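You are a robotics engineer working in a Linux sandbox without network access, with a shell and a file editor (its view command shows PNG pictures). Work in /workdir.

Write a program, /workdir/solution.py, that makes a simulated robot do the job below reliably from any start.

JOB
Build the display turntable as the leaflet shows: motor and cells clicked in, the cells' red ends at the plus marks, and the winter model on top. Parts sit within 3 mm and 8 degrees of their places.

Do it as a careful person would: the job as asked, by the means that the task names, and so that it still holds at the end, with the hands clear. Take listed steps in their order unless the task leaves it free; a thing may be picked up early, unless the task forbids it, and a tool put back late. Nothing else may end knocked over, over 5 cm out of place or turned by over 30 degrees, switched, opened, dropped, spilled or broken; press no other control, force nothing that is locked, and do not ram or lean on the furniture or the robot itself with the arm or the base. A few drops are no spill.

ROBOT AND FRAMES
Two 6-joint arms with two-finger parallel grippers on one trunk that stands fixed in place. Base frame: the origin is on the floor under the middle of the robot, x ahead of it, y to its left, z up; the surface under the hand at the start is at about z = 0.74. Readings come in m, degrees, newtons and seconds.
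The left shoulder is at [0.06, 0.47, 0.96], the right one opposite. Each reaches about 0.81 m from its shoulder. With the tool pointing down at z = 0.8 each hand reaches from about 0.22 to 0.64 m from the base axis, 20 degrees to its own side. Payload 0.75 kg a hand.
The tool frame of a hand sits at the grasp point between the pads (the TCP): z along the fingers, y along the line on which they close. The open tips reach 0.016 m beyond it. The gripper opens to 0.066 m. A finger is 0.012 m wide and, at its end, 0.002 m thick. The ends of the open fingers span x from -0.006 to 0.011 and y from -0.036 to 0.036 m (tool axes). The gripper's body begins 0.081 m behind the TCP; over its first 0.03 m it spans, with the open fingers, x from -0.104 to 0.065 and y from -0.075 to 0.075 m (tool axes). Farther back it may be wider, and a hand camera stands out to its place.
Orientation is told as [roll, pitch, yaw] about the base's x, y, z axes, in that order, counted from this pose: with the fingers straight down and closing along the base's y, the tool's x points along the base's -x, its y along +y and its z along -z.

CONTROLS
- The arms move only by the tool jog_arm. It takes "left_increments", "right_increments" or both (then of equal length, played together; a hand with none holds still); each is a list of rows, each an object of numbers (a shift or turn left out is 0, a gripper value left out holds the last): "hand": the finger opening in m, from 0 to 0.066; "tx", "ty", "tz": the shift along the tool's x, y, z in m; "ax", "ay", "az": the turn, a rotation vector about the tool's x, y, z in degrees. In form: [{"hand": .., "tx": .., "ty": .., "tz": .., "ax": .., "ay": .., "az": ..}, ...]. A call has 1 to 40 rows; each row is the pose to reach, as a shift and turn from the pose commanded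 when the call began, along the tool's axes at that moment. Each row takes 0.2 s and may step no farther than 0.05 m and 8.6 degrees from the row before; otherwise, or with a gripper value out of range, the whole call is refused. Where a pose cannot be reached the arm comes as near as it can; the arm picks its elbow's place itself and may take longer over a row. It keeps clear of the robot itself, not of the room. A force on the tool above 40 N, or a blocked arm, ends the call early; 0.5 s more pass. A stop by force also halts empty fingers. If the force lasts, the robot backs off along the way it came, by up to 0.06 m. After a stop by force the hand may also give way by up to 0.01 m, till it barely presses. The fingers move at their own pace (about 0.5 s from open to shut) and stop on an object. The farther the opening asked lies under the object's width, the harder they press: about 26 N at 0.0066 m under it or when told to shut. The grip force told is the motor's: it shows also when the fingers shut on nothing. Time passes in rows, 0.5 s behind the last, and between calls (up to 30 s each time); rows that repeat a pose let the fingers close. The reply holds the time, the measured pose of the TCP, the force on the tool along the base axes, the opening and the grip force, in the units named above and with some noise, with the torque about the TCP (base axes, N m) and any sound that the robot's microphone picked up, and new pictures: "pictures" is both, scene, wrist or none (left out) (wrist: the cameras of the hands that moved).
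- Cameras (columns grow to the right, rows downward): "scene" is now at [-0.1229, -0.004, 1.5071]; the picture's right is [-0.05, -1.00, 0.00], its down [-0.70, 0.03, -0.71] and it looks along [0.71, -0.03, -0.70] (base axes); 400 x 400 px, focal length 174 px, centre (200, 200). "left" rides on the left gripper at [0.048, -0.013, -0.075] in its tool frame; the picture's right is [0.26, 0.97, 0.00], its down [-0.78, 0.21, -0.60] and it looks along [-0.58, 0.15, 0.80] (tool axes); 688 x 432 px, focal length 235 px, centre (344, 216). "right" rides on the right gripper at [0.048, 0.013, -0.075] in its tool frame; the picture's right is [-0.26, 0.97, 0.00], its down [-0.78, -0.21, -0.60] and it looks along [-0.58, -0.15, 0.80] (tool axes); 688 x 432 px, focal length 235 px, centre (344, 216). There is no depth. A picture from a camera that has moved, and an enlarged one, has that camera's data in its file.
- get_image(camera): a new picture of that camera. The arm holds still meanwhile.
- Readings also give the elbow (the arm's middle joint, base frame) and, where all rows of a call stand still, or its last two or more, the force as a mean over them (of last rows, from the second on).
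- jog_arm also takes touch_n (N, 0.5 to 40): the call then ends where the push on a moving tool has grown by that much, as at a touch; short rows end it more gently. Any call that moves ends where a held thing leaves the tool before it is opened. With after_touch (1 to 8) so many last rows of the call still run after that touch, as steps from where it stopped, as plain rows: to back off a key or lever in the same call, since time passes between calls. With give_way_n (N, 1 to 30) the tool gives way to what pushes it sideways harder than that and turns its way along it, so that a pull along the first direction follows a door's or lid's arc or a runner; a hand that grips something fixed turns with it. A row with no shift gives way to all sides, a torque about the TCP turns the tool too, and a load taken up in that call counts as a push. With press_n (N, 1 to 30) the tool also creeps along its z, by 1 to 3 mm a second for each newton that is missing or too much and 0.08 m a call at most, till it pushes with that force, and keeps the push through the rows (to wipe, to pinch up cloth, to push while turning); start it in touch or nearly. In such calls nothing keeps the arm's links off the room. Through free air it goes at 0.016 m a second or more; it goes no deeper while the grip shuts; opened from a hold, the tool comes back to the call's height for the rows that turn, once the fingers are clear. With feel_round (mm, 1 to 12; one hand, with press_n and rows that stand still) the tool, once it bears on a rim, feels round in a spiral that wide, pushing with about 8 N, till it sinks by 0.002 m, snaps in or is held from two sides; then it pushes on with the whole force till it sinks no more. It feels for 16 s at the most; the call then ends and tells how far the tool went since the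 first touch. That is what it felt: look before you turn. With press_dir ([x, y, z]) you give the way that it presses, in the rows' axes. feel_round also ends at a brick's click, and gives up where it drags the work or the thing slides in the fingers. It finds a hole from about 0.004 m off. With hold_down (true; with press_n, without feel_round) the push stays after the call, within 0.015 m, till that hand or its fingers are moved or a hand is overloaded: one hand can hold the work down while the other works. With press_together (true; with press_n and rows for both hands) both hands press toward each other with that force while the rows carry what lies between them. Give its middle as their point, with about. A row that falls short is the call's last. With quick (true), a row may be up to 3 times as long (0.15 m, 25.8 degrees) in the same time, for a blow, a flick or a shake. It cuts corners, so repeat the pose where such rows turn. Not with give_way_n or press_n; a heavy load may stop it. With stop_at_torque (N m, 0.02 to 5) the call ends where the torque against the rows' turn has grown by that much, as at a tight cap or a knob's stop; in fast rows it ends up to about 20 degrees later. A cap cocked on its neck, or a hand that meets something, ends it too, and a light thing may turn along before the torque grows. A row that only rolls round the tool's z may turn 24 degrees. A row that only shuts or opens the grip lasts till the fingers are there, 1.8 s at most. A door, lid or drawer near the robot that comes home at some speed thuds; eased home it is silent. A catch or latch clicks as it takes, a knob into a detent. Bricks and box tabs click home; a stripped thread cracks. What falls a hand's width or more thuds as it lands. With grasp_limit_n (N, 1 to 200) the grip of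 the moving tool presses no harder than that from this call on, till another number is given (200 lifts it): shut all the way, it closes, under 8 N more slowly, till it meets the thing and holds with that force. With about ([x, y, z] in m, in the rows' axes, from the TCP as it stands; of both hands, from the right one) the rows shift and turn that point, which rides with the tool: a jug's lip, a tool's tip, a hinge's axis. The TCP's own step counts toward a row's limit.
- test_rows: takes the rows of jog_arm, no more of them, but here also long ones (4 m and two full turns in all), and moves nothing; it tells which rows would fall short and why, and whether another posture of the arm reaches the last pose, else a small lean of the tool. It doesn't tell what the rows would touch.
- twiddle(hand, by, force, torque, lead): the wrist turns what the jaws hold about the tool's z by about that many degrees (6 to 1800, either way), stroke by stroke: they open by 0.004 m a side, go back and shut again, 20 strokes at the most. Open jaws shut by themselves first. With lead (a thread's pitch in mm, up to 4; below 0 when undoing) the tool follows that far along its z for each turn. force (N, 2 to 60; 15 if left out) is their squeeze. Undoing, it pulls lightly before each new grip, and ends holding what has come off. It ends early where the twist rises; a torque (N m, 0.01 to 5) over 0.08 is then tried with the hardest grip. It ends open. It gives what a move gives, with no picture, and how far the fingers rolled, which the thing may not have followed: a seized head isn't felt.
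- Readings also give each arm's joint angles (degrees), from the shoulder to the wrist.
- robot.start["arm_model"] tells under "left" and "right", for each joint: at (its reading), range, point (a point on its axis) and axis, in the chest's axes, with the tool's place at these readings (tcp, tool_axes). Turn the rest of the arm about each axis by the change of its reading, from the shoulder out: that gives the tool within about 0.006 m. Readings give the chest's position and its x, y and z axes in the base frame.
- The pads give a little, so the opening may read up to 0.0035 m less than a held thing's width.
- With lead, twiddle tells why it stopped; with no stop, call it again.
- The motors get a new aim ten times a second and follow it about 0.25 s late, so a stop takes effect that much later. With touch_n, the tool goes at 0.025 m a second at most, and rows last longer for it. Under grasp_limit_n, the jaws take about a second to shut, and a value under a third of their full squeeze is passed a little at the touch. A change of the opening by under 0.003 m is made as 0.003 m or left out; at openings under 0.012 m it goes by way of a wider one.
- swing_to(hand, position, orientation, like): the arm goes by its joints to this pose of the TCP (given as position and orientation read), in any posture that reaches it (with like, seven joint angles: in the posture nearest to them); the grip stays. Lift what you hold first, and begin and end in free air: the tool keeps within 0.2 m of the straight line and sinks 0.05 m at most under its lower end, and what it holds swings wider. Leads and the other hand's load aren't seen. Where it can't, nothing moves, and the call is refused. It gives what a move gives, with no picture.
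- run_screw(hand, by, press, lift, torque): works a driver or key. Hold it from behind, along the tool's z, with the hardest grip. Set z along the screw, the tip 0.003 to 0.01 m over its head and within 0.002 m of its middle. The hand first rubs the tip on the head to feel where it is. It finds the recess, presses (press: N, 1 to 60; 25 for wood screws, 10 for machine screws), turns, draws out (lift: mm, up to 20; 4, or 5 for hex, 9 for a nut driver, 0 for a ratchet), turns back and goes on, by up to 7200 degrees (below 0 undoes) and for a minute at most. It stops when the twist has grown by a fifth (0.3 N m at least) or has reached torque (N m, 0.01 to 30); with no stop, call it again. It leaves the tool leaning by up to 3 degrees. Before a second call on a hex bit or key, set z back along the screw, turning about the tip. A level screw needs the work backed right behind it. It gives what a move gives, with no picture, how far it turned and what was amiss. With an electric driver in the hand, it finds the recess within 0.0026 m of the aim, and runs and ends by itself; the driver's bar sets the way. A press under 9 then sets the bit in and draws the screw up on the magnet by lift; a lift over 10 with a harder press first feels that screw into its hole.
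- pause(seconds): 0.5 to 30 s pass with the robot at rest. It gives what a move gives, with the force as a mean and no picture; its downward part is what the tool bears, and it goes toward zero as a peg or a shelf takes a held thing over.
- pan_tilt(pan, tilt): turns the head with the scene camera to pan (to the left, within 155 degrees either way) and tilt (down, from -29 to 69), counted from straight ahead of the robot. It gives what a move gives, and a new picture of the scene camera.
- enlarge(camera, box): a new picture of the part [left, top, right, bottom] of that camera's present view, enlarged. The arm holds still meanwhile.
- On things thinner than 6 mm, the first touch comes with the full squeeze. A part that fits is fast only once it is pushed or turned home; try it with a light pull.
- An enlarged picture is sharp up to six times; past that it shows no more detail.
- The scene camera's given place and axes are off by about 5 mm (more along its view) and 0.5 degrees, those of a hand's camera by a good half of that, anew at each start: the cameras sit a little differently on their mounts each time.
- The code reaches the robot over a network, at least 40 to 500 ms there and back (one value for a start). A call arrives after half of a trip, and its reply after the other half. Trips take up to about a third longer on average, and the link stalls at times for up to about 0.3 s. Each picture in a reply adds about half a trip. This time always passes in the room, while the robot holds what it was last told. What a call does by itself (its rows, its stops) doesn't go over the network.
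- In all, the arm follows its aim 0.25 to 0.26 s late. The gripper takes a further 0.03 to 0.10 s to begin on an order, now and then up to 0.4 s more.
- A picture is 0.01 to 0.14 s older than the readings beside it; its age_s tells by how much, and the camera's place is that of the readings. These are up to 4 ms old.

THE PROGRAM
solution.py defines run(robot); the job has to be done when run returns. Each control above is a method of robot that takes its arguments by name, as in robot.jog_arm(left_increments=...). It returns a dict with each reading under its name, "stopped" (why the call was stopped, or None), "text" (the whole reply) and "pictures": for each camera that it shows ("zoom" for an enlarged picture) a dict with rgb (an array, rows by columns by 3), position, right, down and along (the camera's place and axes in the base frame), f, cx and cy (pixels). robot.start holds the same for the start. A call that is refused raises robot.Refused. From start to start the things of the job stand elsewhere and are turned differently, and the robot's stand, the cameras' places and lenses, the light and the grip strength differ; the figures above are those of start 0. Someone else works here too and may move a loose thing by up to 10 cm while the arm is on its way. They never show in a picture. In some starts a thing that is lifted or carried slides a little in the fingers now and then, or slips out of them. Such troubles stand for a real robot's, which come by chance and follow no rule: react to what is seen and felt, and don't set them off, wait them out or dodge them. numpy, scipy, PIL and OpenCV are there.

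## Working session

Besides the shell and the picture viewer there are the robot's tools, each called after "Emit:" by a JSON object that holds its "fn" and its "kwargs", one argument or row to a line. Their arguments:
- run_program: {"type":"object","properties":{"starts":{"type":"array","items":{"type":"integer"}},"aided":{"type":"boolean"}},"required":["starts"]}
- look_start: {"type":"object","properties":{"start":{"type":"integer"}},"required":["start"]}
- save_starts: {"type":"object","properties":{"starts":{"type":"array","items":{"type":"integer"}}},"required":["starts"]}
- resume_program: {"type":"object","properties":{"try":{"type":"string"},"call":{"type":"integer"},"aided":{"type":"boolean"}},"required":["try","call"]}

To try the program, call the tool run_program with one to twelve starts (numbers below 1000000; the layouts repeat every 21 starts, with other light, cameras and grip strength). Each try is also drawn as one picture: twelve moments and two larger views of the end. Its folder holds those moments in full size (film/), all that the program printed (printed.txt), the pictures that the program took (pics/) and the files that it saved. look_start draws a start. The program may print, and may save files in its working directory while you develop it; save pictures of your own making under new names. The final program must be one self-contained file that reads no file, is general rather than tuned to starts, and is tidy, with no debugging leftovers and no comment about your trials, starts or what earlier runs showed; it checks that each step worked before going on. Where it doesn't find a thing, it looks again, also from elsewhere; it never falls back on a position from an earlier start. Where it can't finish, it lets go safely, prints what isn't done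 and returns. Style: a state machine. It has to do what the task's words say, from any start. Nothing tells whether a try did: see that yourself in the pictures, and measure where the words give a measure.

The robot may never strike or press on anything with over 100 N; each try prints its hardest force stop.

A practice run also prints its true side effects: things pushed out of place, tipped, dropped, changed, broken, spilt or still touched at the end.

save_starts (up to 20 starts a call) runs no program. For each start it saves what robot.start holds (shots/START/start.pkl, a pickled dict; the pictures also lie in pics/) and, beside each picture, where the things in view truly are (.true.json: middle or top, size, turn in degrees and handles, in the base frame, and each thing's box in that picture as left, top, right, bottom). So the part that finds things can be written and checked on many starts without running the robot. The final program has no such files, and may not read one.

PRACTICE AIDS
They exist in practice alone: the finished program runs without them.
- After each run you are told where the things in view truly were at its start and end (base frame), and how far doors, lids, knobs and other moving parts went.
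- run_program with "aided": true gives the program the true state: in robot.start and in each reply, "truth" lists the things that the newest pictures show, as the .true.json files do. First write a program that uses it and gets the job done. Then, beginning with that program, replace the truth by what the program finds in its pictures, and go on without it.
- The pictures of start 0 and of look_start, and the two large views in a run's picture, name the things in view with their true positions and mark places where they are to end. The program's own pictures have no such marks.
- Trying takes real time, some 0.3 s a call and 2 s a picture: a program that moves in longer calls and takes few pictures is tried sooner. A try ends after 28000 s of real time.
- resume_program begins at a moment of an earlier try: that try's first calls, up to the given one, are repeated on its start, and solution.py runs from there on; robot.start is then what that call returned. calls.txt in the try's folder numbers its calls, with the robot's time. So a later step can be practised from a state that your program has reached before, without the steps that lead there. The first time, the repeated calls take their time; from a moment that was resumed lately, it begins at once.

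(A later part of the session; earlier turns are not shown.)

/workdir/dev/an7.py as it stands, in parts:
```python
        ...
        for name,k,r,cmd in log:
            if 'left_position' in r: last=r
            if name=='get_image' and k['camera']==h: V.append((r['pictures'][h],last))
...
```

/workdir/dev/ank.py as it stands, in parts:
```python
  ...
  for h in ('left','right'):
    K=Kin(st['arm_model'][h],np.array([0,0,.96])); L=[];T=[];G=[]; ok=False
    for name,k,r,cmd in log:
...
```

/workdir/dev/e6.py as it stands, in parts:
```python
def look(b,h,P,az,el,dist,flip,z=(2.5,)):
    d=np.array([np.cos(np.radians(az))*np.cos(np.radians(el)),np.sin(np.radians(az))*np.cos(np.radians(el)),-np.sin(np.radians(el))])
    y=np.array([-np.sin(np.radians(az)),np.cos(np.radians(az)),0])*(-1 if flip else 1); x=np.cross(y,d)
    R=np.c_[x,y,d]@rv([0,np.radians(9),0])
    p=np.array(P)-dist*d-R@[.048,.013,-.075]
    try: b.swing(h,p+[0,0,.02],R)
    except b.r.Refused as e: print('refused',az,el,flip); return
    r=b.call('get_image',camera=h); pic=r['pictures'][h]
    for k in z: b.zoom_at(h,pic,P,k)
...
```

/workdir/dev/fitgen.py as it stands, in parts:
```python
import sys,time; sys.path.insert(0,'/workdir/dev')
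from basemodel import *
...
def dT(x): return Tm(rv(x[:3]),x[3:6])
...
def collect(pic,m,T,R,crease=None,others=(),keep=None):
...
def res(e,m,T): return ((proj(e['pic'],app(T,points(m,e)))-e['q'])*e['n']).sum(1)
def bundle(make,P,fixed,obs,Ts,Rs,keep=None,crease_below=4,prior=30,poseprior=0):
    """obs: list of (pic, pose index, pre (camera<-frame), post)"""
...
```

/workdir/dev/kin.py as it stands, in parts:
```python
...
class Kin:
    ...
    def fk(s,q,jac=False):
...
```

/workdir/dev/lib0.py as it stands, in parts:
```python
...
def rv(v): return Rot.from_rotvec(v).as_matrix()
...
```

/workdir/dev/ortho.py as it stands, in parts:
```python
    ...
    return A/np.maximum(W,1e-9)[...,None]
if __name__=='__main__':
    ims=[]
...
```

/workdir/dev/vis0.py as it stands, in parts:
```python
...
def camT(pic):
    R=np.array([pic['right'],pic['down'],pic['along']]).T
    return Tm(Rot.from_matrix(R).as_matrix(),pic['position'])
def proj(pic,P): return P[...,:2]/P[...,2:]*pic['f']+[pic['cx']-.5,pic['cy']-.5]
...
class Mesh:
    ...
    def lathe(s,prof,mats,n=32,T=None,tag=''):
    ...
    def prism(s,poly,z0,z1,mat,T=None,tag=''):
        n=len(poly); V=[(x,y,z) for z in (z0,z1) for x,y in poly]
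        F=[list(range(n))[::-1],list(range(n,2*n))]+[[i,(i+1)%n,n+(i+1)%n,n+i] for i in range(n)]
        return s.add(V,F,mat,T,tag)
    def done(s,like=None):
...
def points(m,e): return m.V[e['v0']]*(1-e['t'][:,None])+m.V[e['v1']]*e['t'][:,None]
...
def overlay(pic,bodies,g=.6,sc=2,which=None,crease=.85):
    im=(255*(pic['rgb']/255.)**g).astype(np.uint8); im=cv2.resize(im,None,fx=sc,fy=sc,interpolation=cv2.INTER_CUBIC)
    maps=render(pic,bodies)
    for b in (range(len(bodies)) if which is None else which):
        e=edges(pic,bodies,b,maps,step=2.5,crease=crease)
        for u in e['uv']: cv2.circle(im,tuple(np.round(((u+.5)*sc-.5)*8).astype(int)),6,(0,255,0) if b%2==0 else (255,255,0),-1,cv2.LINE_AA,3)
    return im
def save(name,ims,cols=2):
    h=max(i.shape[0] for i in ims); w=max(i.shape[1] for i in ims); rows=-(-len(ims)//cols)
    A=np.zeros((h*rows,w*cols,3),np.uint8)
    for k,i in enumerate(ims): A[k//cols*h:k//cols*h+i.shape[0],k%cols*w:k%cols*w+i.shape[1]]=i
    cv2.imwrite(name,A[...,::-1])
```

View /tmp/m.png

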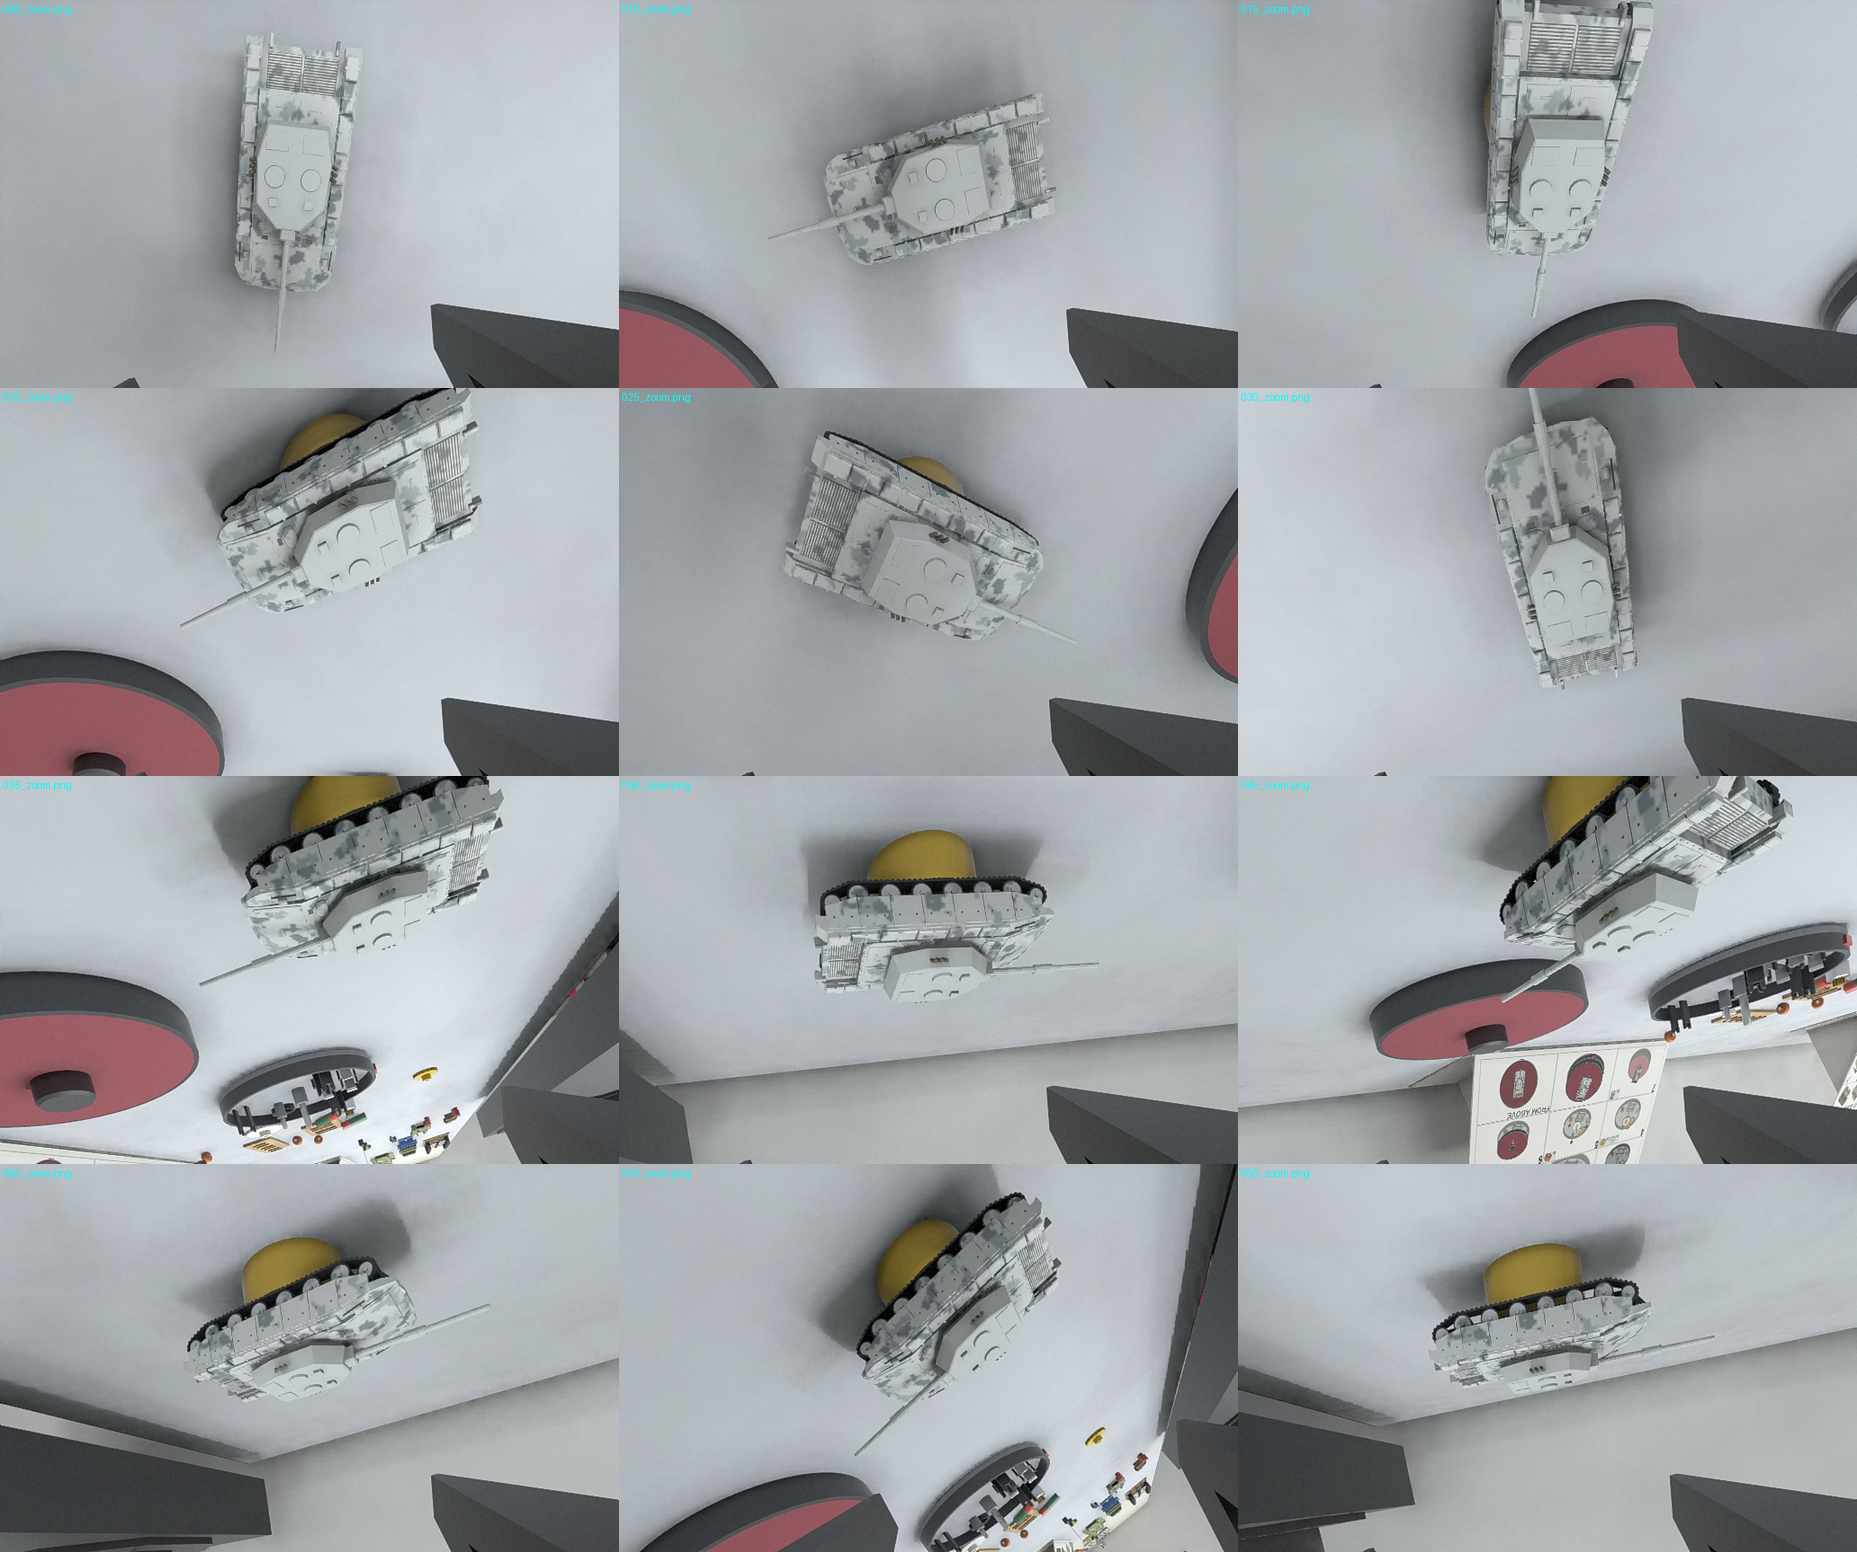

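```bash
cd /workdir; cat > dev/tank.py <<'EOF'
import sys; sys.path.insert(0,'/workdir/dev')
from fitgen import *
from kin import Kin,rpy2R,J
st=pickle.load(open('/workdir/shots/4/start.pkl','rb')); K=Kin(st['arm_model']['right'],np.array([0,0,.96]))
dq=np.radians([-1.11,0.07,0.09,2.73,0.39,-0.91]); X=dT(np.r_[np.radians([.2,.24,.15]),np.array([-.26,-3.54,-2.13])*1e-3])
log=pickle.load(open('/workdir/runs/009_start4/log.pkl','rb')); V=[]
for n,k,r,c in log:
    if 'left_position' in r: last=r
    if n=='enlarge':
        pic=r['pictures']['zoom']; q=np.radians(last['right_joint angles'])[J]
        pic['T']=Tm(*K.fk(q+dq)[::-1])@inv(Tm(*K.fk(q)[::-1]))@camT(pic)@X; V.append(pic)
TM=Tm(Rz(89),(.371,-.353,.74))
def rect(pic,P):
    uv=proj(pic,app(inv(pic['T'])@TM,P*1e-3)).astype(np.float32)
    return cv2.remap(pic['rgb'],uv[...,0],uv[...,1],cv2.INTER_CUBIC)
if __name__=='__main__':
    xs=np.arange(-35,35,.25); ys=np.arange(-75,75,.25); Y,X_=np.meshgrid(ys,xs)
    zs=np.arange(15,58,.5); C=[]
    for z in zs:
        I=np.array([rect(V[i],np.dstack([X_,Y,0*Y+z])).mean(2) for i in (0,1,2,3,4,5)],np.float32)
        I=np.array([i-cv2.GaussianBlur(i,(0,0),6) for i in I]); 
        num=cv2.GaussianBlur(I.mean(0)**2,(0,0),6); den=cv2.GaussianBlur((I**2).mean(0),(0,0),6)+1
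        C.append(num/den)
    C=np.array(C); Z=zs[C.argmax(0)]
    print(np.round(Z[20:-20:12,30:-10:20]).astype(int))
    ims=[]
    for z in (37,50):
        I=np.mean([rect(V[i],np.dstack([X_,Y,0*Y+z])) for i in (0,1)],0); I=np.clip((I-60)*1.8,0,255).astype(np.uint8); I=cv2.resize(I,None,fx=2.5,fy=2.5,interpolation=cv2.INTER_CUBIC)
        for y in range(-70,71,10): cv2.putText(I,str(y),(int((y+75)*10)-10,15),0,.5,(255,0,0)); cv2.line(I,(int((y+75)*10),20),(int((y+75)*10),60),(255,0,0))
        for x in range(-30,31,10): cv2.putText(I,str(x),(0,int((x+35)*10)+5),0,.5,(255,0,0)); cv2.line(I,(30,int((x+35)*10)),(70,int((x+35)*10)),(255,0,0))
        ims.append(I)
    save('/tmp/m.png',ims,1)
EOF
python3 dev/tank.py
```

```text
[[58 28 50 50 36 43 19 24 29 29 30 24 28 20 17 30 21 20 29 27 31 30 30 30 27 48 24 22]
 [56 44 18 26 56 21 22 34 34 36 34 24 36 24 26 26 24 26 26 27 25 24 26 24 24 26 24 21]
 [58 52 44 51 56 21 18 33 34 36 38 38 39 40 40 34 46 36 40 40 40 38 40 39 40 40 40 24]
 [58 16 20 27 56 22 19 32 34 36 38 38 39 40 40 38 40 40 40 40 39 39 40 39 39 40 40 36]
 [18 15 20 17 16 24 32 32 34 36 38 38 39 39 39 39 39 40 40 40 38 38 39 39 40 40 40 36]
 [19 15 15 24 16 22 31 34 35 36 38 39 39 39 39 50 50 50 50 50 50 39 39 39 39 36 36 38]
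 [24 19 15 15 20 22 32 33 35 36 38 40 40 41 38 50 50 50 50 50 50 21 40 40 34 22 22 38]
 [26 56 30 26 21 28 33 34 34 36 39 40 40 38 50 52 32 52 52 52 52 51 40 40 30 22 34 17]
 [34 46 46 36 21 33 18 34 34 38 40 25 46 50 48 52 52 52 50 52 52 51 41 40 34 26 26 17]
 [46 45 45 46 46 46 46 32 36 38 39 47 48 50 16 24 52 51 57 42 50 51 40 40 22 22 22 34]
 [46 46 46 46 46 46 47 46 46 47 46 46 48 50 34 52 51 50 52 50 50 51 40 40 22 22 22 20]
 [46 46 46 46 46 46 46 33 46 36 38 46 48 52 50 50 50 50 52 50 50 51 40 40 19 22 22 20]
 [36 37 36 35 20 47 20 19 46 39 42 39 48 50 52 51 38 51 52 52 50 51 40 40 22 22 19 17]
 [19 34 34 32 20 36 30 18 36 39 38 39 58 50 52 52 32 52 50 52 52 41 40 40 22 22 22 17]
 [18 30 20 26 17 18 30 34 35 37 38 39 40 40 51 52 52 51 50 52 52 42 40 40 26 26 16 22]
 [24 21 58 58 16 18 34 34 35 36 38 39 39 40 51 50 49 50 49 42 40 20 39 40 22 22 22 20]
 [24 19 57 57 15 26 34 34 36 37 38 39 39 39 39 40 39 49 49 40 40 39 39 39 39 36 40 36]
 [47 20 56 56 20 28 34 34 36 36 38 38 39 39 38 40 39 48 49 40 39 39 39 39 39 40 40 36]
 [46 53 54 54 15 15 20 35 36 36 38 38 38 39 38 40 39 39 40 40 38 39 39 40 40 40 40 35]
 [45 52 52 52 15 15 20 24 36 24 38 28 28 39 28 28 38 23 23 28 28 40 38 38 40 39 40 16]]
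```

View /tmp/m.png

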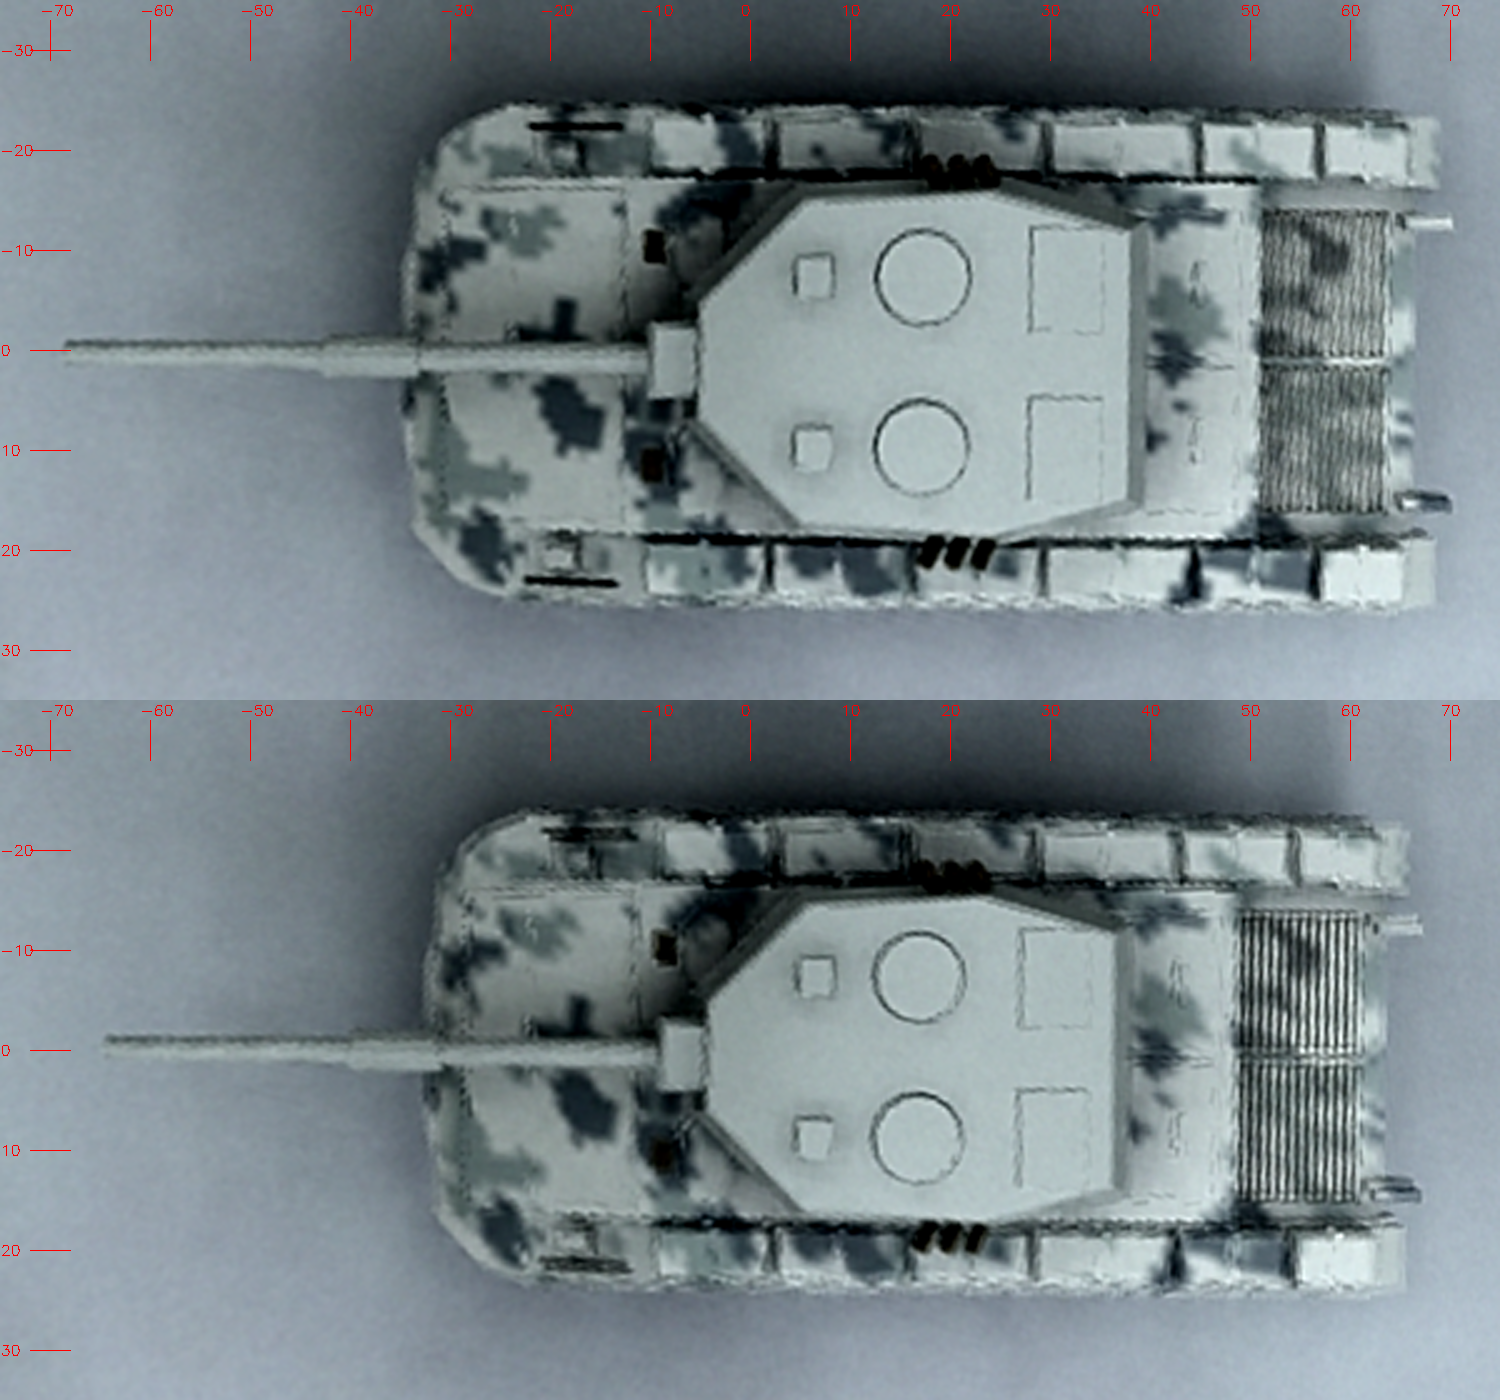

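```bash
cd /workdir; cat > dev/fitparts.py <<'EOF'
from tank import *
def platter(P,like=None):
    p=type('P',(),P); m=Mesh()
    m.lathe([(0,0),(p.r,0),(p.r,p.h),(p.rf,p.h),(0,p.h)],['dark','dark','dark','felt'],96)
    m.lathe([(0,p.h),(p.kr,p.h),(p.kr,p.kh-p.ch),(p.kr-p.c,p.kh),(0,p.kh)],'dark',48)
    return m.done(like)
ims=[]
TP=Tm(p=(.577,-.265,.74)); obs=[(pic,0,inv(pic['T']),np.eye(4)) for pic in V[12:20]]
P,Ts=bundle(platter,dict(r=91,h=20,rf=88,kr=14,kh=37,ch=1.5,c=1.5),set(),obs,[TP],[25,18,12,8,6,4,3,3],prior=3,poseprior=1e7); print(Ts[0][:3,3])
obs=[(pic,i//2,inv(pic['T']),np.eye(4)) for i,pic in enumerate(V[12:20])]
P,Ts=bundle(platter,P,{'r'},obs,Ts*4,[6,4,3,3],prior=3); print([T[:3,3]*1e3 for T in Ts])
ims+=[overlay(V[i],[(platter(P),inv(V[i]['T'])@Ts[(i-12)//2])],sc=.9) for i in (14,15,19)]
def mount(P,like=None):
    p=type('P',(),P); m=Mesh()
    m.lathe([(0,0),(p.r-p.c,0),(p.r,p.c),(p.r,p.h),(0,p.h)],'yellow',48)
    return m.done(like)
def keep(pic,e,m): 
    X=points(m,e); c=app(inv(TM@Tm(p=(0,.016,0)))@pic['T'],np.zeros(3)); 
    t=(.02-X[:,2])/(c[2]-X[:,2]); Q=X+t[:,None]*(c-X); t2=(.038-X[:,2])/(c[2]-X[:,2]); Q2=X+t2[:,None]*(c-X)
    return (X[:,2]<.014)&(np.abs(Q[:,0])>.025)&(np.abs(Q2[:,0])>.025)&(Q[:,0]*Q2[:,0]>0)
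obs=[(pic,0,inv(pic['T']),np.eye(4)) for pic in V[3:5]+V[6:12]]
P,Ts=bundle(mount,dict(r=23,h=20,c=.5),{'h'},obs,[TM@Tm(p=(0,.016,0))],[20,14,8,6,4,3],keep=keep,prior=3,poseprior=1e9,crease_below=0); print((inv(TM)@Ts[0])[:3,3]*1e3)
ims+=[overlay(V[i],[(mount(P),inv(V[i]['T'])@Ts[0])],sc=.9) for i in (3,7,11)]
save('/tmp/m.png',ims,3)
EOF
cd dev; python3 fitparts.py
```

```text
median 0.34 {'r': 91.42, 'h': 21.08, 'rf': 87.44, 'kr': 18.08, 'kh': 36.99, 'ch': 2.07, 'c': 2.02}
[ 0.58 -0.27  0.74]
median 0.18 {'r': 91.42, 'h': 21.21, 'rf': 87.45, 'kr': 18.03, 'kh': 37.23, 'ch': 2.11, 'c': 1.98}
[array([ 575.71, -265.35,  737.94]), array([ 576.14, -265.65,  738.99]), array([ 575.5 , -265.43,  737.85]), array([ 575.95, -265.88,  737.65])]
median 0.25 {'r': 24.46, 'h': 20, 'c': 0.5}
[ 0.54 16.9  -1.3 ]
```

View /tmp/m.png

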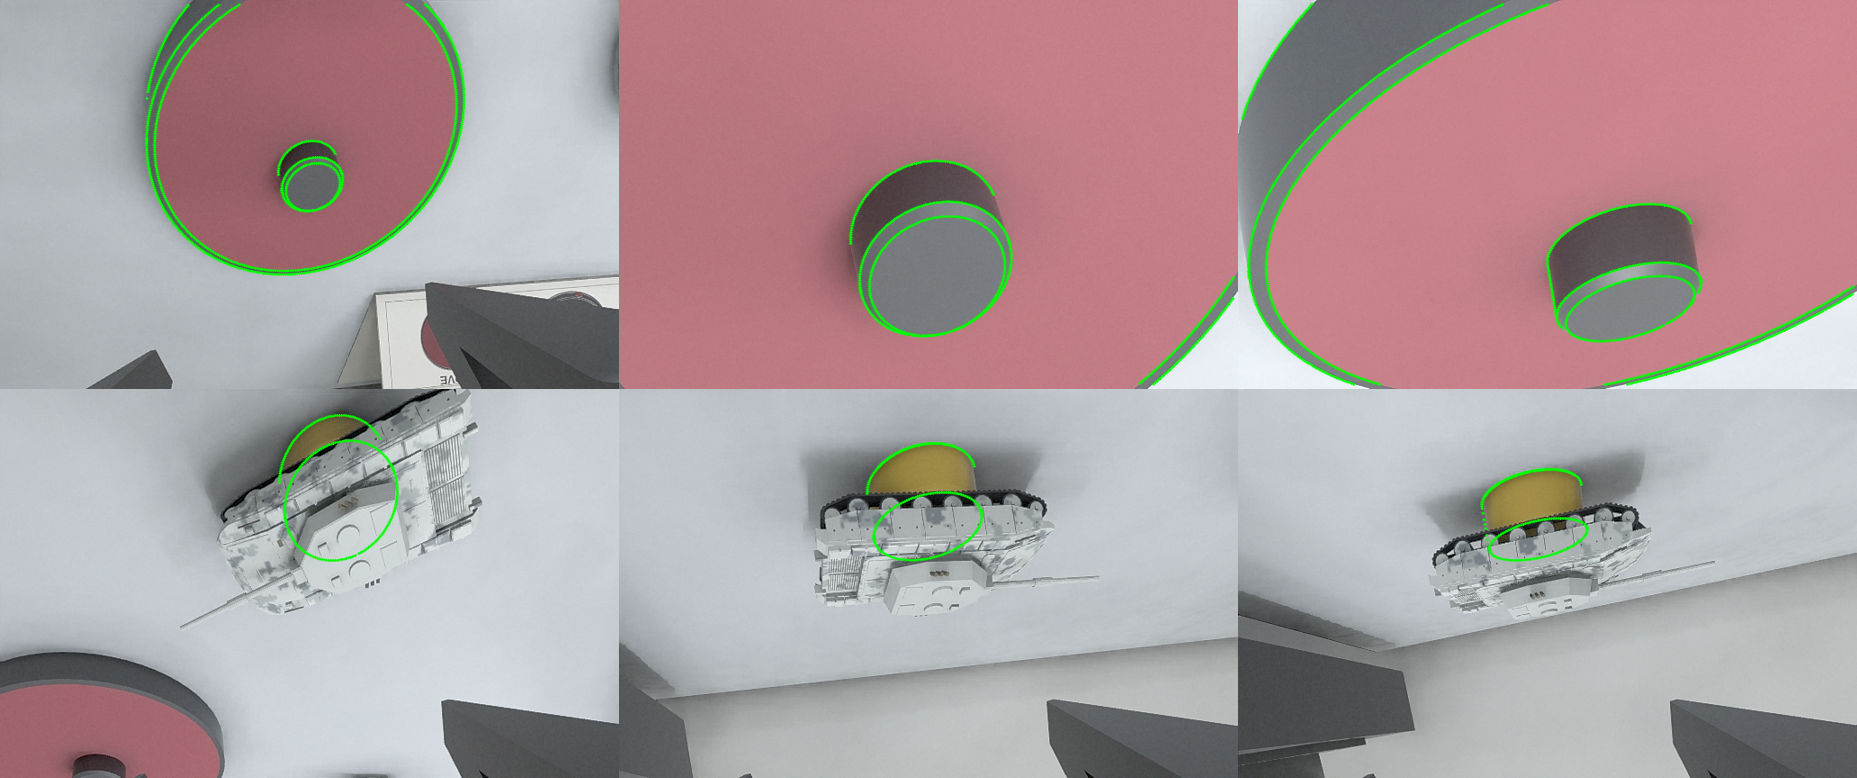

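```bash
cd /workdir; cat > dev/fitsmall.py <<'EOF'
from fitgen import *
log=pickle.load(open('/workdir/runs/004_start0/log.pkl','rb'))
Z=[r['pictures']['zoom'] for n,k,r,c in log if n=='enlarge'][-6:]
ZX=Tm(np.array([[0,0,1],[1,0,0],[0,1,0]]))
def cell(P,like=None):
    p=type('P',(),P); return Mesh().lathe([(0,-25),(p.r-p.c,-25),(p.r,-25+p.c),(p.r,p.b),(p.r,p.e-p.c),(p.r-p.c,p.e),(0,p.e)],['steel','green','green','red','red','red'],32,T=ZX).done(like)
def roller(P,like=None):
    p=type('P',(),P); return Mesh().lathe([(0,-p.l),(p.a,-p.l),(p.a,-p.w),(9-p.c,-p.w),(9,-p.w+p.c),(9,p.w-p.c),(9-p.c,p.w),(p.a,p.w),(p.a,p.l),(0,p.l)],['steel','steel']+['orange']*5+['steel','steel'],32,T=ZX).done(like)
def teeth(n,r0,r1,a,w0,w1):
    return [(r*np.cos(t),r*np.sin(t)) for i in range(n) for r,t in ((r0,a+(i-w0)*2*np.pi/n),(r1,a+(i-w1)*2*np.pi/n),(r1,a+(i+w1)*2*np.pi/n),(r0,a+(i+w0)*2*np.pi/n))]
def gear(n,mat):
    def mk(P,like=None):
        p=type('P',(),P); m=Mesh().prism(teeth(n,p.r0,p.r1,p.a/57.3,.33,.12),0,p.t,mat)
        return m.lathe([(p.hr,p.t),(p.hr,13),(p.br,13),(p.br,p.t+.1)],[mat,mat,'dark',mat],32).done(like)
    return mk
def motor(P,like=None):
    p=type('P',(),P); m=Mesh().lathe([(0,0),(12-p.c,0),(12,p.c),(12,p.h-p.c),(12-p.c,p.h),(0,p.h)],'can',32)
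    return m.prism(teeth(12,p.r0,p.r1,p.a/57.3,.33,.12),p.z0,p.z1,'brass').done(like)
def place(pic,uv,h,dist,yaw):
    C=camT(pic); d=np.r_[(np.array(uv)/.9-[pic['cx'],pic['cy']])/pic['f'],1]; d/=np.linalg.norm(d)
    return Tm(C[:3,:3].T@Rz(yaw),d*dist)@Tm(p=(0,0,-h))
def dist(pic,w,px): return pic['f']*w/(px/.9)
jobs=[(motor,dict(h=16,c=1.2,r0=3.7,r1=5.6,z0=16.5,z1=24,a=0),set(),0,(365,182),.016,.024,168,-135),
(roller,dict(l=9.5,a=2.5,w=4.5,c=1),set(),1,(360,165),0,.018,126,151),
(cell,dict(r=7,c=.7,b=11,e=24),{'r'},2,(350,140),0,.014,105,4),
(gear(40,'yellow'),dict(r0=15.3,r1=17,t=5,hr=6.5,br=3.2,a=0),{'r1'},3,(348,137),.005,.034,244,102),
(gear(68,'white'),dict(r0=26.3,r1=28,t=5,hr=8.5,br=4.2,a=0),{'r1'},4,(338,132),.005,.056,420,-86)]
ims=[]
for mk,P,fx,i,uv,h,w,px,yaw in jobs:
    pic=Z[i]; best=None
    for dy in ((0,) if i in (1,2) else (0,10,20) if i==0 else (0,3,6) if i==3 else (0,1.8,3.6)):
        T=place(pic,uv,h,dist(pic,w,px)*np.hypot(1,np.hypot(uv[0]/.9-pic['cx'],uv[1]/.9-pic['cy'])/pic['f'])**2/np.hypot(1,(uv[1]/.9-pic['cy'])/pic['f']),yaw+dy)
        _,Ts=bundle(mk,P,set(P),[(pic,0,np.eye(4),np.eye(4))],[T],[25,18,12,8,6],poseprior=3e4) if 0 else (0,[T])
        P1,Ts=bundle(mk,P,fx,[(pic,0,np.eye(4),np.eye(4))],Ts,[25,18,12,8,6,6,5,4,4,3,3],prior=20,poseprior=1e5,crease_below=5)
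        e=collect(pic,mk(P1),Ts[0],3,crease=.85); sc=np.mean(e['w']*(np.abs(res(e,mk(P1),Ts[0]))<.8))
        if best is None or sc>best[0]: best=(sc,P1,Ts[0])
    print('BEST',i,round(best[0],2),{k:round(v,2) for k,v in best[1].items()},(camT(pic)@best[2])[:3,2:].T)
    ims.append(overlay(pic,[(mk(best[1]),best[2])],sc=.9,g=.8))
save('/tmp/m.png',ims,3)
EOF
cd dev; python3 fitsmall.py | grep -A1 BEST
```

```text
Traceback (most recent call last):
  File "/workdir/dev/fitsmall.py", line 3, in <module>
    Z=[r['pictures']['zoom'] for n,k,r,c in log if n=='enlarge'][-6:]
                                 ^^^^^^^
ValueError: not enough values to unpack (expected 4, got 3)
```

View /tmp/m.png

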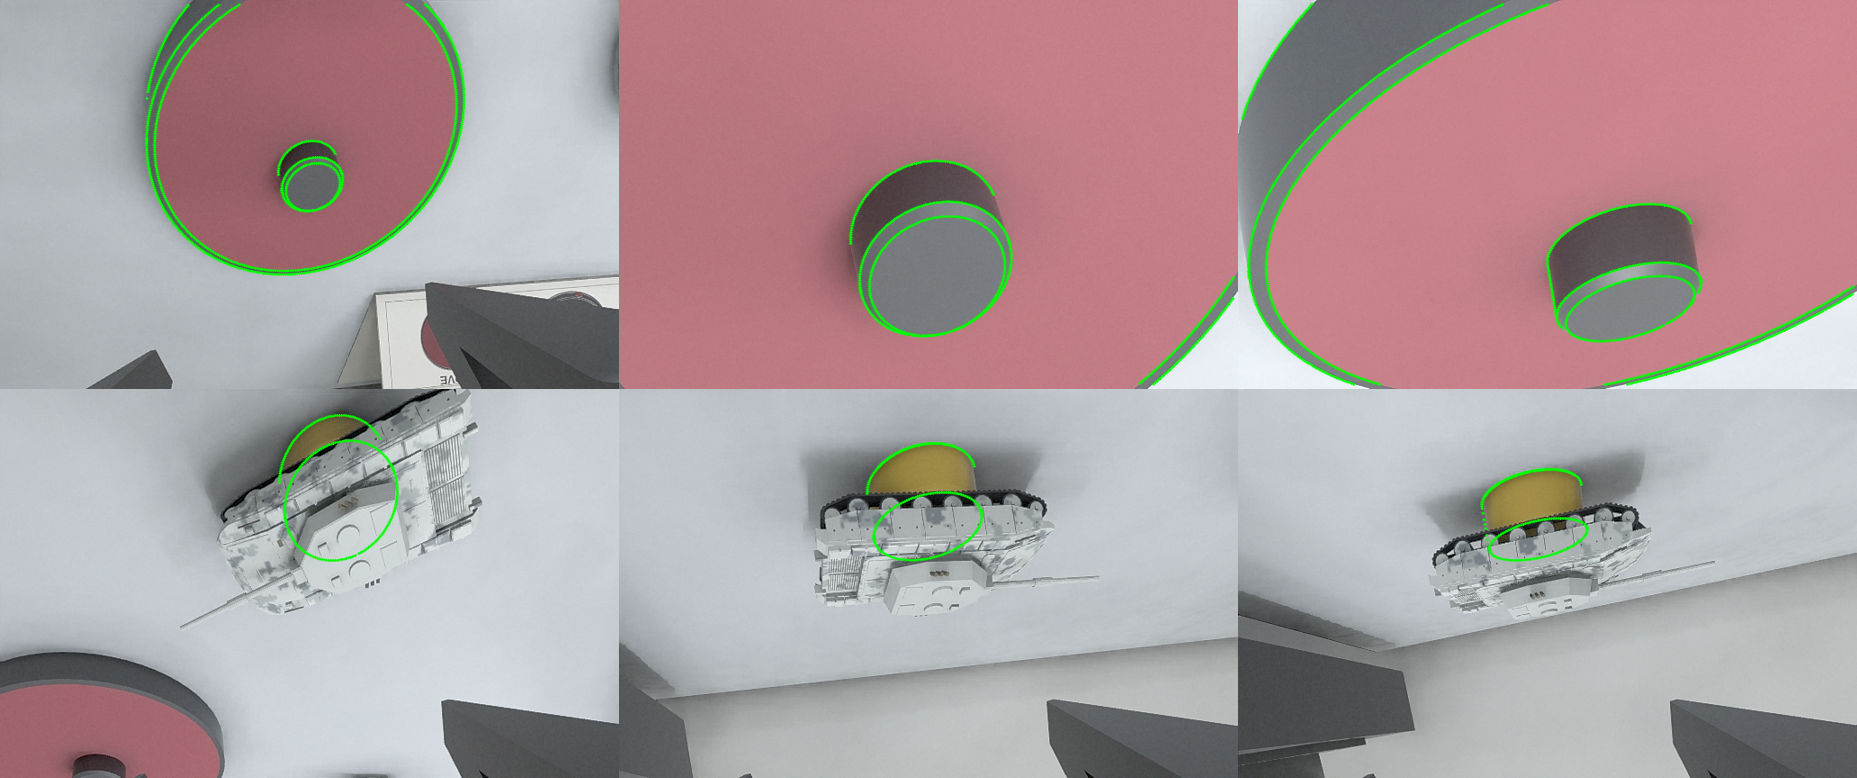

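```bash
cd /workdir/dev; sed -i "s/for n,k,r,c in log if n=='enlarge'/for n,k,r in log if n=='enlarge'/" fitsmall.py; python3 fitsmall.py | grep BEST
```

```text
BEST 0 0.52 {'h': 16.23, 'c': -1.12, 'r0': 5.31, 'r1': 7.45, 'z0': 18.46, 'z1': 24.99, 'a': 1.14} [[ 0.05 -0.03  1.  ]
BEST 1 0.65 {'l': 9.56, 'a': 2.52, 'w': 5.04, 'c': 1.41} [[ 0.05 -0.03  1.  ]
BEST 2 0.49 {'r': 7, 'c': 0.59, 'b': 8.32, 'e': 22.7} [[0.05 0.01 1.  ]
BEST 3 0.25 {'r0': 15.35, 'r1': 17, 't': 0.04, 'hr': 6.02, 'br': 2.87, 'a': 2.3} [[-0.13  0.04  0.99]
BEST 4 0.16 {'r0': 27.96, 'r1': 28, 't': 12.67, 'hr': 8.96, 'br': 5.75, 'a': 2.37} [[-0.03  0.01  1.  ]
```

View /tmp/m.png

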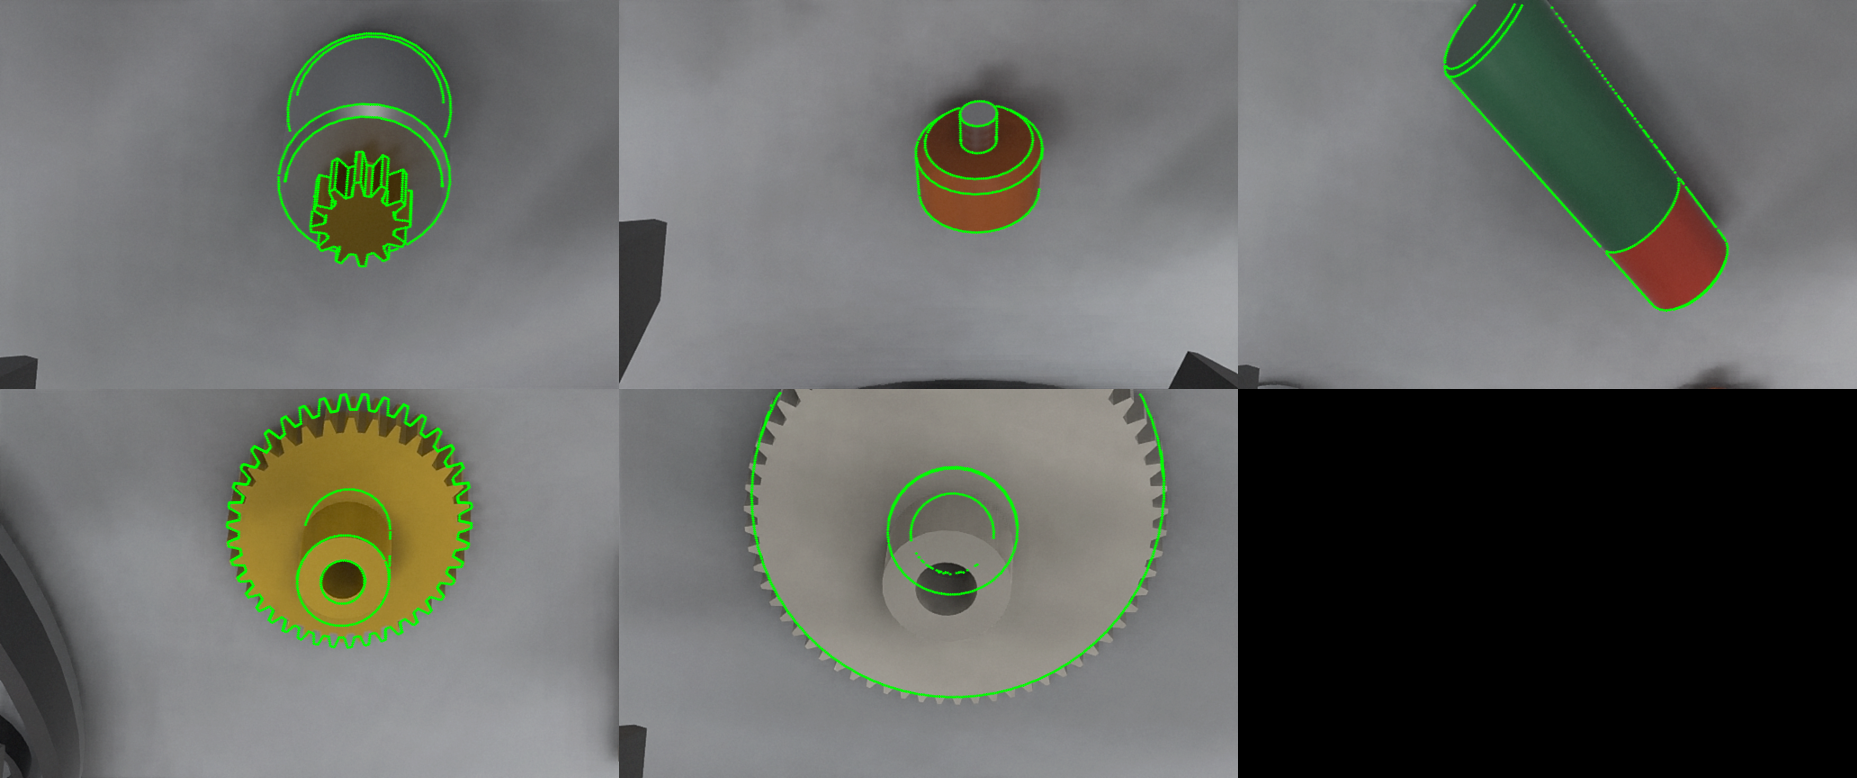

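```bash
cd /workdir/dev; python3 - <<'EOF'
src=open('fitsmall.py').read().split('jobs=')[0]
exec(src)
UP=rv([.03,.05,0])
ims=[]
def place2(pic,uv,h,dist,yaw):
    C=camT(pic); d=np.r_[(np.array(uv)/.9-[pic['cx'],pic['cy']])/pic['f'],1]
    return Tm(C[:3,:3].T@UP@Rz(yaw),d*dist)@Tm(p=(0,0,-h))
import io,contextlib
for mk,P,fx,i,uv,h,w,px,yaws in [(motor,dict(h=17,c=1.1,r0=4.9,r1=6.8,z0=17.5,z1=24,a=0),{'c'},0,(365,180),.016,.024,168,(0,10,20)),
(gear(40,'yellow'),dict(r0=15.3,r1=17,t=5,hr=6,br=3,a=0),{'r1'},3,(348,137),.005,.034,243,(0,2,4,6.5)),
(gear(68,'white'),dict(r0=26.3,r1=28,t=5,hr=8,br=4,a=0),{'r1'},4,(338,127),.005,.056,420,(0,1.3,2.6,4))]:
    pic=Z[i]; best=None
    for y in yaws:
        T=place2(pic,uv,h,dist(pic,w,px),y)
        with contextlib.redirect_stdout(io.StringIO()):
            _,Ts=bundle(mk,P,set(P)-{'a'},[(pic,0,np.eye(4),np.eye(4))],[T],[12,10,8,6,5,4],prior=1,poseprior=1e8,crease_below=12)
            P1,Ts=bundle(mk,_,fx,[(pic,0,np.eye(4),np.eye(4))],Ts,[6,5,4,4,3,3],prior=20,poseprior=1e6,crease_below=12)
        e=collect(pic,mk(P1),Ts[0],3,crease=.85); sc=np.mean(e['w']*(np.abs(res(e,mk(P1),Ts[0]))<.8))
        if best is None or sc>best[0]: best=(sc,P1,Ts[0])
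    print('BEST',i,round(best[0],2),{k:round(v,2) for k,v in best[1].items()},(camT(pic)@best[2])[:3,2:].T.round(4),pic['f'],best[2][2,3])
    ims.append(overlay(pic,[(mk(best[1]),best[2])],sc=.8,g=.8))
save('/tmp/m.png',ims,3)
EOF
```

```text
BEST 0 0.54 {'h': 17.0, 'c': 1.1, 'r0': 4.83, 'r1': 6.79, 'z0': 17.95, 'z1': 23.93, 'a': -3.14} [[ 0.05 -0.03  1.  ]
 [ 0.38  0.03  0.73]] 938.5 0.125793279327092
BEST 3 0.1 {'r0': 15.22, 'r1': 17, 't': 4.9, 'hr': 5.99, 'br': 3.79, 'a': -1.96} [[ 0.04 -0.03  1.  ]
 [ 0.56  0.18  0.74]] 938.5 0.125601259879298
BEST 4 0.08 {'r0': 26.68, 'r1': 28, 't': 4.32, 'hr': 8.35, 'br': 4.53, 'a': 0.93} [[ 0.05 -0.02  1.  ]
 [ 0.67  0.3   0.73]] 938.5 0.11671555182369023
```

View /tmp/m.png

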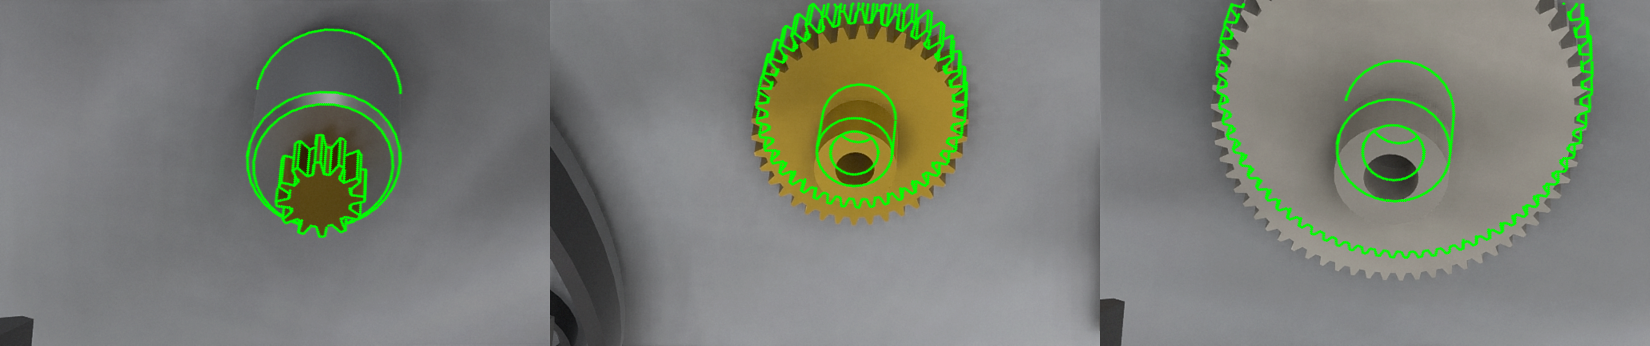

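```bash
cd /workdir/dev; python3 - <<'EOF'
src=open('fitsmall.py').read().split('jobs=')[0]
exec(src)
UP=rv([.03,.05,0])
ims=[]
def place2(pic,uv,h,dist,yaw):
    C=camT(pic); d=np.r_[(np.array(uv)/.9-[pic['cx'],pic['cy']])/pic['f'],1]
    return Tm(C[:3,:3].T@UP@Rz(yaw),d*dist)@Tm(p=(0,0,-h))
def disc(mat):
    def mk(P,like=None):
        p=type('P',(),P); return Mesh().lathe([(p.r,0),(p.r,p.t),(p.hr,p.t),(p.hr,13),(p.br,13),(p.br,0)],[mat,mat,mat,mat,'dark',mat],48).done(like)
    return mk
import io,contextlib
for mat,n,P,i,uv,w,px in [('yellow',40,dict(r=16.1,t=5,hr=6,br=3),3,(347,152),.034,243),('white',68,dict(r=27.1,t=5,hr=8,br=4),4,(335,152),.056,415)]:
    pic=Z[i]; T=place2(pic,uv,.005,dist(pic,w,px),0); mk=disc(mat)
    pic['img']=cv2.GaussianBlur(pic['rgb'].astype(np.float32),(0,0),5)*5
    with contextlib.redirect_stdout(io.StringIO()):
        _,Ts=bundle(mk,P,set(P),[(pic,0,np.eye(4),np.eye(4))],[T],[25,20,15,12,10],prior=1,poseprior=1e9,crease_below=0)
    del pic['img']; best=None; mk=gear(n,mat); P=dict(r0=P['r']-.9,r1=P['r']+.9,t=5,hr=P['hr'],br=P['br'],a=0)
    for a in np.arange(6)*60/n:
        with contextlib.redirect_stdout(io.StringIO()):
            P1,T1=bundle(mk,dict(P,a=a),{'r1'},[(pic,0,np.eye(4),np.eye(4))],Ts,[5,4,4,3,3],prior=20,poseprior=1e7,crease_below=12)
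        e=collect(pic,mk(P1),T1[0],3,crease=.85); sc=np.mean(e['w']*(np.abs(res(e,mk(P1),T1[0]))<.8))
        if best is None or sc>best[0]: best=(sc,P1,T1[0])
    print('BEST',i,round(best[0],2),{k:round(v,2) for k,v in best[1].items()},(camT(pic)@best[2])[:3,3]*1e3,best[2][:3,3]*1e3,Ts[0][:3,3]*1e3)
    ims.append(overlay(pic,[(mk(best[1]),best[2])],sc=.8,g=.8))
save('/tmp/m.png',ims,2)
EOF
```

```text
BEST 3 0.25 {'r0': 15.42, 'r1': 17.0, 't': 5.64, 'hr': 6.38, 'br': 3.01, 'a': np.float64(8.18)} [563.19 183.77 741.79] [ 16.14 -69.69 122.79] [ 15.7  -68.03 119.91]
BEST 4 0.23 {'r0': 26.64, 'r1': 28.0, 't': 5.46, 'hr': 8.58, 'br': 4.1, 'a': np.float64(0.06)} [673.8  299.8  736.46] [ 10.41 -63.72 118.48] [ 10.17 -64.14 119.75]
```

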